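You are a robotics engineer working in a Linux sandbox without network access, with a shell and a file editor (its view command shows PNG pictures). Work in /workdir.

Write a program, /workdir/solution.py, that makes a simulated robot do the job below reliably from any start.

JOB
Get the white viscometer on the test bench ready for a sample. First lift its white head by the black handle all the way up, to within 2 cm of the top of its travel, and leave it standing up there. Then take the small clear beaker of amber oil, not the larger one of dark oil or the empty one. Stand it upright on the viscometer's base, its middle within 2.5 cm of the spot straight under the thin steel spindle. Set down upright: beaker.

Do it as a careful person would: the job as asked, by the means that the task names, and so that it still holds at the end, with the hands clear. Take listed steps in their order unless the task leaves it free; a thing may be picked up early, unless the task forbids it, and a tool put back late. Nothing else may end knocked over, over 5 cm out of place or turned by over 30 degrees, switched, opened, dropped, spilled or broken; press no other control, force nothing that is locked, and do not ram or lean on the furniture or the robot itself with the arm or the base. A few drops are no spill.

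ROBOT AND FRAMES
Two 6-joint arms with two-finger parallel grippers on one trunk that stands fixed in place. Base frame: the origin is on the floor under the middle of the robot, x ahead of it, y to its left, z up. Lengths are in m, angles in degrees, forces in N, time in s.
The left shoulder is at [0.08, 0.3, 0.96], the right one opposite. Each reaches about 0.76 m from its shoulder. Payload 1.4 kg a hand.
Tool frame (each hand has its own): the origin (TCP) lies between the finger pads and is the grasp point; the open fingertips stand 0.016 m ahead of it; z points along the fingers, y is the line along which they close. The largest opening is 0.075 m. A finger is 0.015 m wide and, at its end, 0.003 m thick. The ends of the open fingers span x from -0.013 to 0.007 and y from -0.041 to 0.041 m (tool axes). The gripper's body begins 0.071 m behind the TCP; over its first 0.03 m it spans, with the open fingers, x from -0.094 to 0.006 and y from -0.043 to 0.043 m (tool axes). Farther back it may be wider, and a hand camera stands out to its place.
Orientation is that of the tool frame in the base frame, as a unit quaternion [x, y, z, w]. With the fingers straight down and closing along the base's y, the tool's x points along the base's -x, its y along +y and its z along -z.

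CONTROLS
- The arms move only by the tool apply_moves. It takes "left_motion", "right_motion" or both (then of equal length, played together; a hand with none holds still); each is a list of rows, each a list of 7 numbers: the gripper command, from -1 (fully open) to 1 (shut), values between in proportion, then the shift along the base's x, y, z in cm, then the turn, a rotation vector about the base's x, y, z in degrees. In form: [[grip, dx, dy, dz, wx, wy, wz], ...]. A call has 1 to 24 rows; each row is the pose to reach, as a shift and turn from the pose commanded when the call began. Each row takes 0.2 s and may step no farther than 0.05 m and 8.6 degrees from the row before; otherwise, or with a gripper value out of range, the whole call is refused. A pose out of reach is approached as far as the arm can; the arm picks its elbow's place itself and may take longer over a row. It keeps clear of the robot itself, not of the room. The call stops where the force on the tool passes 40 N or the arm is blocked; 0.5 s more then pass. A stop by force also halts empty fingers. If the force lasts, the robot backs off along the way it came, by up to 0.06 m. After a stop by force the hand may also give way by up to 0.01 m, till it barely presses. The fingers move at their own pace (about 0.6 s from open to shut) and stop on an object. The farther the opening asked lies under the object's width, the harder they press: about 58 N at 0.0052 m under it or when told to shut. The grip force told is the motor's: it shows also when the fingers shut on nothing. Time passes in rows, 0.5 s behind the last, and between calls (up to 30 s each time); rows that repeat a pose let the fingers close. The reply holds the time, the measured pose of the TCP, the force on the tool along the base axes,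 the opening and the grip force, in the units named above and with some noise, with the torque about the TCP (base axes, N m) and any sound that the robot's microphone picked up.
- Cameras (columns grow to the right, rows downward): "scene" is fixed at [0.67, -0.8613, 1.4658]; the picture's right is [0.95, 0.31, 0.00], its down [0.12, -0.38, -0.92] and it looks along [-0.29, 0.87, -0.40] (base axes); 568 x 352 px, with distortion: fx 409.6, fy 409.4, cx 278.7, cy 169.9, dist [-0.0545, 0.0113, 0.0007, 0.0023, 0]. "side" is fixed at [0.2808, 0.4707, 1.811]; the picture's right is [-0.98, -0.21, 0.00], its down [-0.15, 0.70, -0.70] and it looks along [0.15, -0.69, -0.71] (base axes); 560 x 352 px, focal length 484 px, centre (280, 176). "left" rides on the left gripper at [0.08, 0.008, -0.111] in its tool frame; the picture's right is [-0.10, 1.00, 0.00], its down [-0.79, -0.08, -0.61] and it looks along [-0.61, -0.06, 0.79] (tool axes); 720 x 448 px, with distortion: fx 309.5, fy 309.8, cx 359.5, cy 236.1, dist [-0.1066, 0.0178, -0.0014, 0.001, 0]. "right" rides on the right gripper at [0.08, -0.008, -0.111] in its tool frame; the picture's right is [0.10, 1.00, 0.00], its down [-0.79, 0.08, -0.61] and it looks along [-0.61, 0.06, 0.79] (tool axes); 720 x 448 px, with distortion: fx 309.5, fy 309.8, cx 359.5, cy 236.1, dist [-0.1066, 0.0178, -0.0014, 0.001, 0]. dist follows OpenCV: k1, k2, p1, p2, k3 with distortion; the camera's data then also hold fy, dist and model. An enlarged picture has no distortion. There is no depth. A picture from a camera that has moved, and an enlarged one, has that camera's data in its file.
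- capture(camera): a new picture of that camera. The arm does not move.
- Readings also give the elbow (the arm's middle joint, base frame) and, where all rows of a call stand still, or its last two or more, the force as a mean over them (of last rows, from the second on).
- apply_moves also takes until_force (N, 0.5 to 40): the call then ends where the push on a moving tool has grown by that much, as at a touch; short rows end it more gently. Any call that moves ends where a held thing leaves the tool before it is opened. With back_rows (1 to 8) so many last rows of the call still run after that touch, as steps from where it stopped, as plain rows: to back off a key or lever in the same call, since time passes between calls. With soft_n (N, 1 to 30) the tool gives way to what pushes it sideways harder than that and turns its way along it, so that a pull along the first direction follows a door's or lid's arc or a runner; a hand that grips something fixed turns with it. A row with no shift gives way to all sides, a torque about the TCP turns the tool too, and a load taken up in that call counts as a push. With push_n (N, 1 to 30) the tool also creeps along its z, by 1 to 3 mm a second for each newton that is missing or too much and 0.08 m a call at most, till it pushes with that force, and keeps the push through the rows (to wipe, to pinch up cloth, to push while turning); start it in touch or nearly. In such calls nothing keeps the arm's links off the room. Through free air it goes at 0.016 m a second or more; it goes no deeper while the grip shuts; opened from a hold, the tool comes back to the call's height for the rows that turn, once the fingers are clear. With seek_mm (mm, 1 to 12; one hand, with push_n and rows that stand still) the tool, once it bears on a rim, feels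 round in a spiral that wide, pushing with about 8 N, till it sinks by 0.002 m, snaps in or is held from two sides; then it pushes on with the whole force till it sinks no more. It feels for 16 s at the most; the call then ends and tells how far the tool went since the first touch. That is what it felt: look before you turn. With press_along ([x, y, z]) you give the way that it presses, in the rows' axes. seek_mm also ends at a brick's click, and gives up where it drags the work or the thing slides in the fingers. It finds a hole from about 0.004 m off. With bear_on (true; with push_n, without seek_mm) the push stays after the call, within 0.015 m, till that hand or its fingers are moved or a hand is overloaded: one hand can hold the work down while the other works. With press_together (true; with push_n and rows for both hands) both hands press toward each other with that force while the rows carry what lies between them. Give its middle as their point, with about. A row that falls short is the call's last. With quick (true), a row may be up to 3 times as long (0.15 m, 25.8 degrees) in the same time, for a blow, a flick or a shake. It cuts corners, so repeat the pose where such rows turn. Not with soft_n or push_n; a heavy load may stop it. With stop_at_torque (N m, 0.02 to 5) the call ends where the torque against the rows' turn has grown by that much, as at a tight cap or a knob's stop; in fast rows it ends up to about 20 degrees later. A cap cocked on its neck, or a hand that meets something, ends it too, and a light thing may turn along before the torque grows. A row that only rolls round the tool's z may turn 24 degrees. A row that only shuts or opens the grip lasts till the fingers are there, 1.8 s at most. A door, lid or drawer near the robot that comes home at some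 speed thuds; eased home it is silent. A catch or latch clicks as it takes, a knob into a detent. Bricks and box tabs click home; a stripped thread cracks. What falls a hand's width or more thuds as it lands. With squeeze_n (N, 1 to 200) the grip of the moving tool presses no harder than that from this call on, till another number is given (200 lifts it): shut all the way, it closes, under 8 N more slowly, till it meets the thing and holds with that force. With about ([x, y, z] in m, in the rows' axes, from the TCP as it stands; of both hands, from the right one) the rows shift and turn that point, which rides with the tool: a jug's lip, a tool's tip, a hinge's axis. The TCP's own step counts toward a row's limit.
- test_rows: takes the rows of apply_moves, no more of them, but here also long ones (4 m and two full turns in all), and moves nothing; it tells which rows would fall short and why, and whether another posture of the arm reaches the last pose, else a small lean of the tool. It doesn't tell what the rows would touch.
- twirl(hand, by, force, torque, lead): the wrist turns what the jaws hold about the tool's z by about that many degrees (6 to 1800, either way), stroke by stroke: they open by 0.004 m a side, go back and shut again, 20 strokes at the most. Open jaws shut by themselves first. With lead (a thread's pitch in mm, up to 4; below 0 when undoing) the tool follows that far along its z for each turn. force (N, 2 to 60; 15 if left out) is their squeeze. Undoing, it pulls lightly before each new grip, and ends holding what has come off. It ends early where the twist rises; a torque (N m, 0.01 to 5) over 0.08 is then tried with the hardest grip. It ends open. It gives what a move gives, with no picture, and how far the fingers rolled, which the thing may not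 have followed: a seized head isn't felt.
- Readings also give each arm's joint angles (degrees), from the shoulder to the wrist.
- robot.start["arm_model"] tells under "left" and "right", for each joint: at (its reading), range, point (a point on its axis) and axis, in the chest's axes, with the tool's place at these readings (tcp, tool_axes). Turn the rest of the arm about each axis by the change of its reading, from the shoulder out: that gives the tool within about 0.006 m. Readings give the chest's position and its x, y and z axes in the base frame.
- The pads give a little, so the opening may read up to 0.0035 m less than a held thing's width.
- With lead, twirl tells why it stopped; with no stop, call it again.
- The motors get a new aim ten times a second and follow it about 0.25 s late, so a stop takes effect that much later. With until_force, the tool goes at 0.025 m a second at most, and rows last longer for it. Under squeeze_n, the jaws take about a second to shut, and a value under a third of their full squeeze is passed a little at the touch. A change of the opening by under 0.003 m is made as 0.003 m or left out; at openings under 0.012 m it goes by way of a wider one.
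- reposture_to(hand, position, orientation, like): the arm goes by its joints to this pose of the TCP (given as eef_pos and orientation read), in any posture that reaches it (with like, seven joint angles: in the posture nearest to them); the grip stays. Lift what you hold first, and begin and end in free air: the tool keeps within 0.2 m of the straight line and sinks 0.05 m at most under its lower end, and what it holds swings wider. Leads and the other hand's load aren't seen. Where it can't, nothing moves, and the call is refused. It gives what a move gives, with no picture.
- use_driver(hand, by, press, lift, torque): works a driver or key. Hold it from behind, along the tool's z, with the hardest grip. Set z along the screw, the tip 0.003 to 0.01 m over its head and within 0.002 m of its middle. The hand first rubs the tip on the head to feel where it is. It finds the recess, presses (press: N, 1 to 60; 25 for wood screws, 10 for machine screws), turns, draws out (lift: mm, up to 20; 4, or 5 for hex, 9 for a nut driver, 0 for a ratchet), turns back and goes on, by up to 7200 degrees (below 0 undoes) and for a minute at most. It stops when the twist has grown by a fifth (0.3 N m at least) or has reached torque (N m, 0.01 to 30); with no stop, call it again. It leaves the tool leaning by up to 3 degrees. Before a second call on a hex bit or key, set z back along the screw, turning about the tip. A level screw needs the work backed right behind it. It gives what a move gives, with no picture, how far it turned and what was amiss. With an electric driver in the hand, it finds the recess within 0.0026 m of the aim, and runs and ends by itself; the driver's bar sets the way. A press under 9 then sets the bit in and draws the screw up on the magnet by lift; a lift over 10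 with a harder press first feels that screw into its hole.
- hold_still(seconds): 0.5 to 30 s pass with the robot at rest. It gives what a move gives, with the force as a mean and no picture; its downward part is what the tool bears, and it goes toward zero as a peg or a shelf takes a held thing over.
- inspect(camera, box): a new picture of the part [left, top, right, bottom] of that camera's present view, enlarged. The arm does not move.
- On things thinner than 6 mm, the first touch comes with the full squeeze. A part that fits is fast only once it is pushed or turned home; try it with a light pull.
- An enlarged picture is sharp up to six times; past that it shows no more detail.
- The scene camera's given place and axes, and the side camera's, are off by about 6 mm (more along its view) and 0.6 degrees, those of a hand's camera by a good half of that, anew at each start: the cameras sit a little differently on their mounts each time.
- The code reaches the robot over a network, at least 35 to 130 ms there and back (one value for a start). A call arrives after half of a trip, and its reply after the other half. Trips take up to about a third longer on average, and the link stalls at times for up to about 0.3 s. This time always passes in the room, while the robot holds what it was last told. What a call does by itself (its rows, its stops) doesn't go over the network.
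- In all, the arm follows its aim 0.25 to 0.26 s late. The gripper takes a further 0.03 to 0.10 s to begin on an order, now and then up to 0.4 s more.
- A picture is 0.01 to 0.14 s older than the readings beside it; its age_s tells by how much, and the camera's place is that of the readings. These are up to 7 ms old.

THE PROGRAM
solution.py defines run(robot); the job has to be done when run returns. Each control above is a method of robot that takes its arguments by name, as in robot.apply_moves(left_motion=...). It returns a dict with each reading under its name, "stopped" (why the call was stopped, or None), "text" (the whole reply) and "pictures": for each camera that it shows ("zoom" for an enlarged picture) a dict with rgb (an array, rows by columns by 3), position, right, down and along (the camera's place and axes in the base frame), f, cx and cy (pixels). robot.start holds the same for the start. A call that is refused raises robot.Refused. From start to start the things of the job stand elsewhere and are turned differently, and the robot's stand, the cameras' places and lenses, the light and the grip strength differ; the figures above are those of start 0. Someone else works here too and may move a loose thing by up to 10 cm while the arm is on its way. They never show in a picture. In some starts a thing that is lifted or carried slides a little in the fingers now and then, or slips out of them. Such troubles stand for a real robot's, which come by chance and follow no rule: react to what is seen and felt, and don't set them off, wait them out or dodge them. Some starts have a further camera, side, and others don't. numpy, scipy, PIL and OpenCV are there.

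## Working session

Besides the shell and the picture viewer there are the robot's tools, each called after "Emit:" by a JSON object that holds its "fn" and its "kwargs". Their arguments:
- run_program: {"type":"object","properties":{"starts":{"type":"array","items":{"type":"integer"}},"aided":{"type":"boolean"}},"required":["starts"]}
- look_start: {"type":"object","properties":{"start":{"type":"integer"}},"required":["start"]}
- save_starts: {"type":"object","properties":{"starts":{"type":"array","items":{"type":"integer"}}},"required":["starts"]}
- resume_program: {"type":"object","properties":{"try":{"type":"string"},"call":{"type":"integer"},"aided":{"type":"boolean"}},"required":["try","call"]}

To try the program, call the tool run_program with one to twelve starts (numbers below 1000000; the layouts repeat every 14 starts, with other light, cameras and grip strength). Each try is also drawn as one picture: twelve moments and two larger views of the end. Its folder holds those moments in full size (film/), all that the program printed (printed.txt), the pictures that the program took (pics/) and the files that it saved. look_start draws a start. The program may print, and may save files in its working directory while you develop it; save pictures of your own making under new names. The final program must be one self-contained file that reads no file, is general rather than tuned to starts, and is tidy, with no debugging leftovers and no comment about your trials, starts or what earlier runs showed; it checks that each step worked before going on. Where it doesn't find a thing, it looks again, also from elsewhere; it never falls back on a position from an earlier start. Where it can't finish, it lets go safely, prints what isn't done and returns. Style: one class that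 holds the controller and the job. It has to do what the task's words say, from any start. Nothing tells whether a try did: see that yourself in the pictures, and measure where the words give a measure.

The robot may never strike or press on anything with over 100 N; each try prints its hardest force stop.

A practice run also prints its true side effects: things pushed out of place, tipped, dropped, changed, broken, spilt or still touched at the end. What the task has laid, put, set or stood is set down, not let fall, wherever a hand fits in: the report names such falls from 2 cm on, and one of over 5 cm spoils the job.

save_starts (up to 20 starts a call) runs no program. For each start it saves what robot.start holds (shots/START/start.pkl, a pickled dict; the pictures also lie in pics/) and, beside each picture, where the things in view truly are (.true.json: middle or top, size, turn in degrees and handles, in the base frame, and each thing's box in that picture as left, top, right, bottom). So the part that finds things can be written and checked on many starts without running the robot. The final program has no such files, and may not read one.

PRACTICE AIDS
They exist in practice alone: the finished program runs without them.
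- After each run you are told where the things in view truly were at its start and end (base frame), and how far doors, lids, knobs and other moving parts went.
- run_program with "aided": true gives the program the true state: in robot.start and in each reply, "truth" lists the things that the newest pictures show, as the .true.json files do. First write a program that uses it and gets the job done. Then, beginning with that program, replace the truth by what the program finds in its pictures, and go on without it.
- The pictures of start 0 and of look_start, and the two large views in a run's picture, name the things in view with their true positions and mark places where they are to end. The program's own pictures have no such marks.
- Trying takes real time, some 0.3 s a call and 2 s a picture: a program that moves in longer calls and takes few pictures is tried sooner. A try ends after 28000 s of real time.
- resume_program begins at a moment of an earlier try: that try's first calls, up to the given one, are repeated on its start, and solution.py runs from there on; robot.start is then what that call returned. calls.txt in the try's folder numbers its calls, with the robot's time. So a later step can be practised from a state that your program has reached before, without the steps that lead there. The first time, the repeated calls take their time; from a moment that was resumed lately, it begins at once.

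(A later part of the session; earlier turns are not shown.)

View /workdir/runs/031_start5021/film.png

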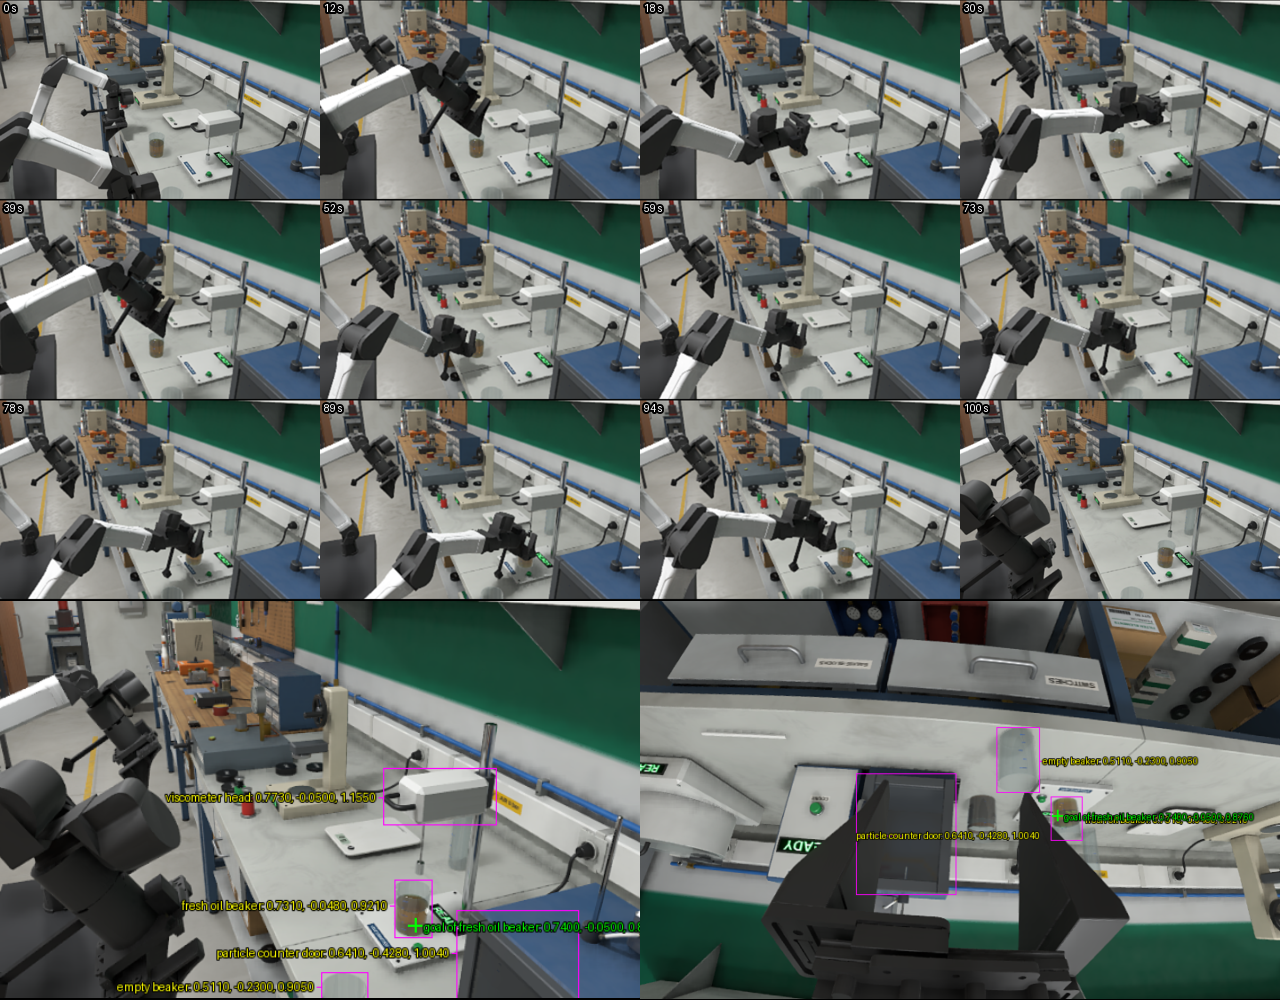

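```bash
cd /workdir && cmp job.py solution.py && cmp solution.py runs/031_start5022/solution.py && echo same && for d in runs/030_* runs/031_*; do echo "$d: $(tr '\n' '|' < $d/printed.txt)"; done; grep -nE "open\(|truth|pickle|imwrite|\.save" solution.py
```

```text
same
runs/030_start5009: Done: the head is up and the beaker stands under the spindle.|
runs/030_start5010: Done: the head is up and the beaker stands under the spindle.|
runs/030_start5011: Done: the head is up and the beaker stands under the spindle.|
runs/030_start5012: Done: the head is up and the beaker stands under the spindle.|
runs/030_start5013: Done: the head is up and the beaker stands under the spindle.|
runs/030_start5014: Letting go to try again: the beaker has slid down in the fingers.|Done: the head is up and the beaker stands under the spindle.|
runs/030_start5015: Done: the head is up and the beaker stands under the spindle.|
runs/030_start5016: Done: the head is up and the beaker stands under the spindle.|
runs/030_start5017: Done: the head is up and the beaker stands under the spindle.|
runs/030_start5018: Done: the head is up and the beaker stands under the spindle.|
runs/030_start5019: Letting go to try again: stopped in row 6 (right hand): the held thing left the tool; the commanded pose is now the measured one.|Letting go to try again: the beaker has slid down in the fingers.|Done: the head is up and the beaker stands under the spindle.|
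runs/030_start5020: Done: the head is up and the beaker stands under the spindle.|
runs/031_start5021: Done: the head is up and the beaker stands under the spindle.|
runs/031_start5022: Done: the head is up and the beaker stands under the spindle.|
```

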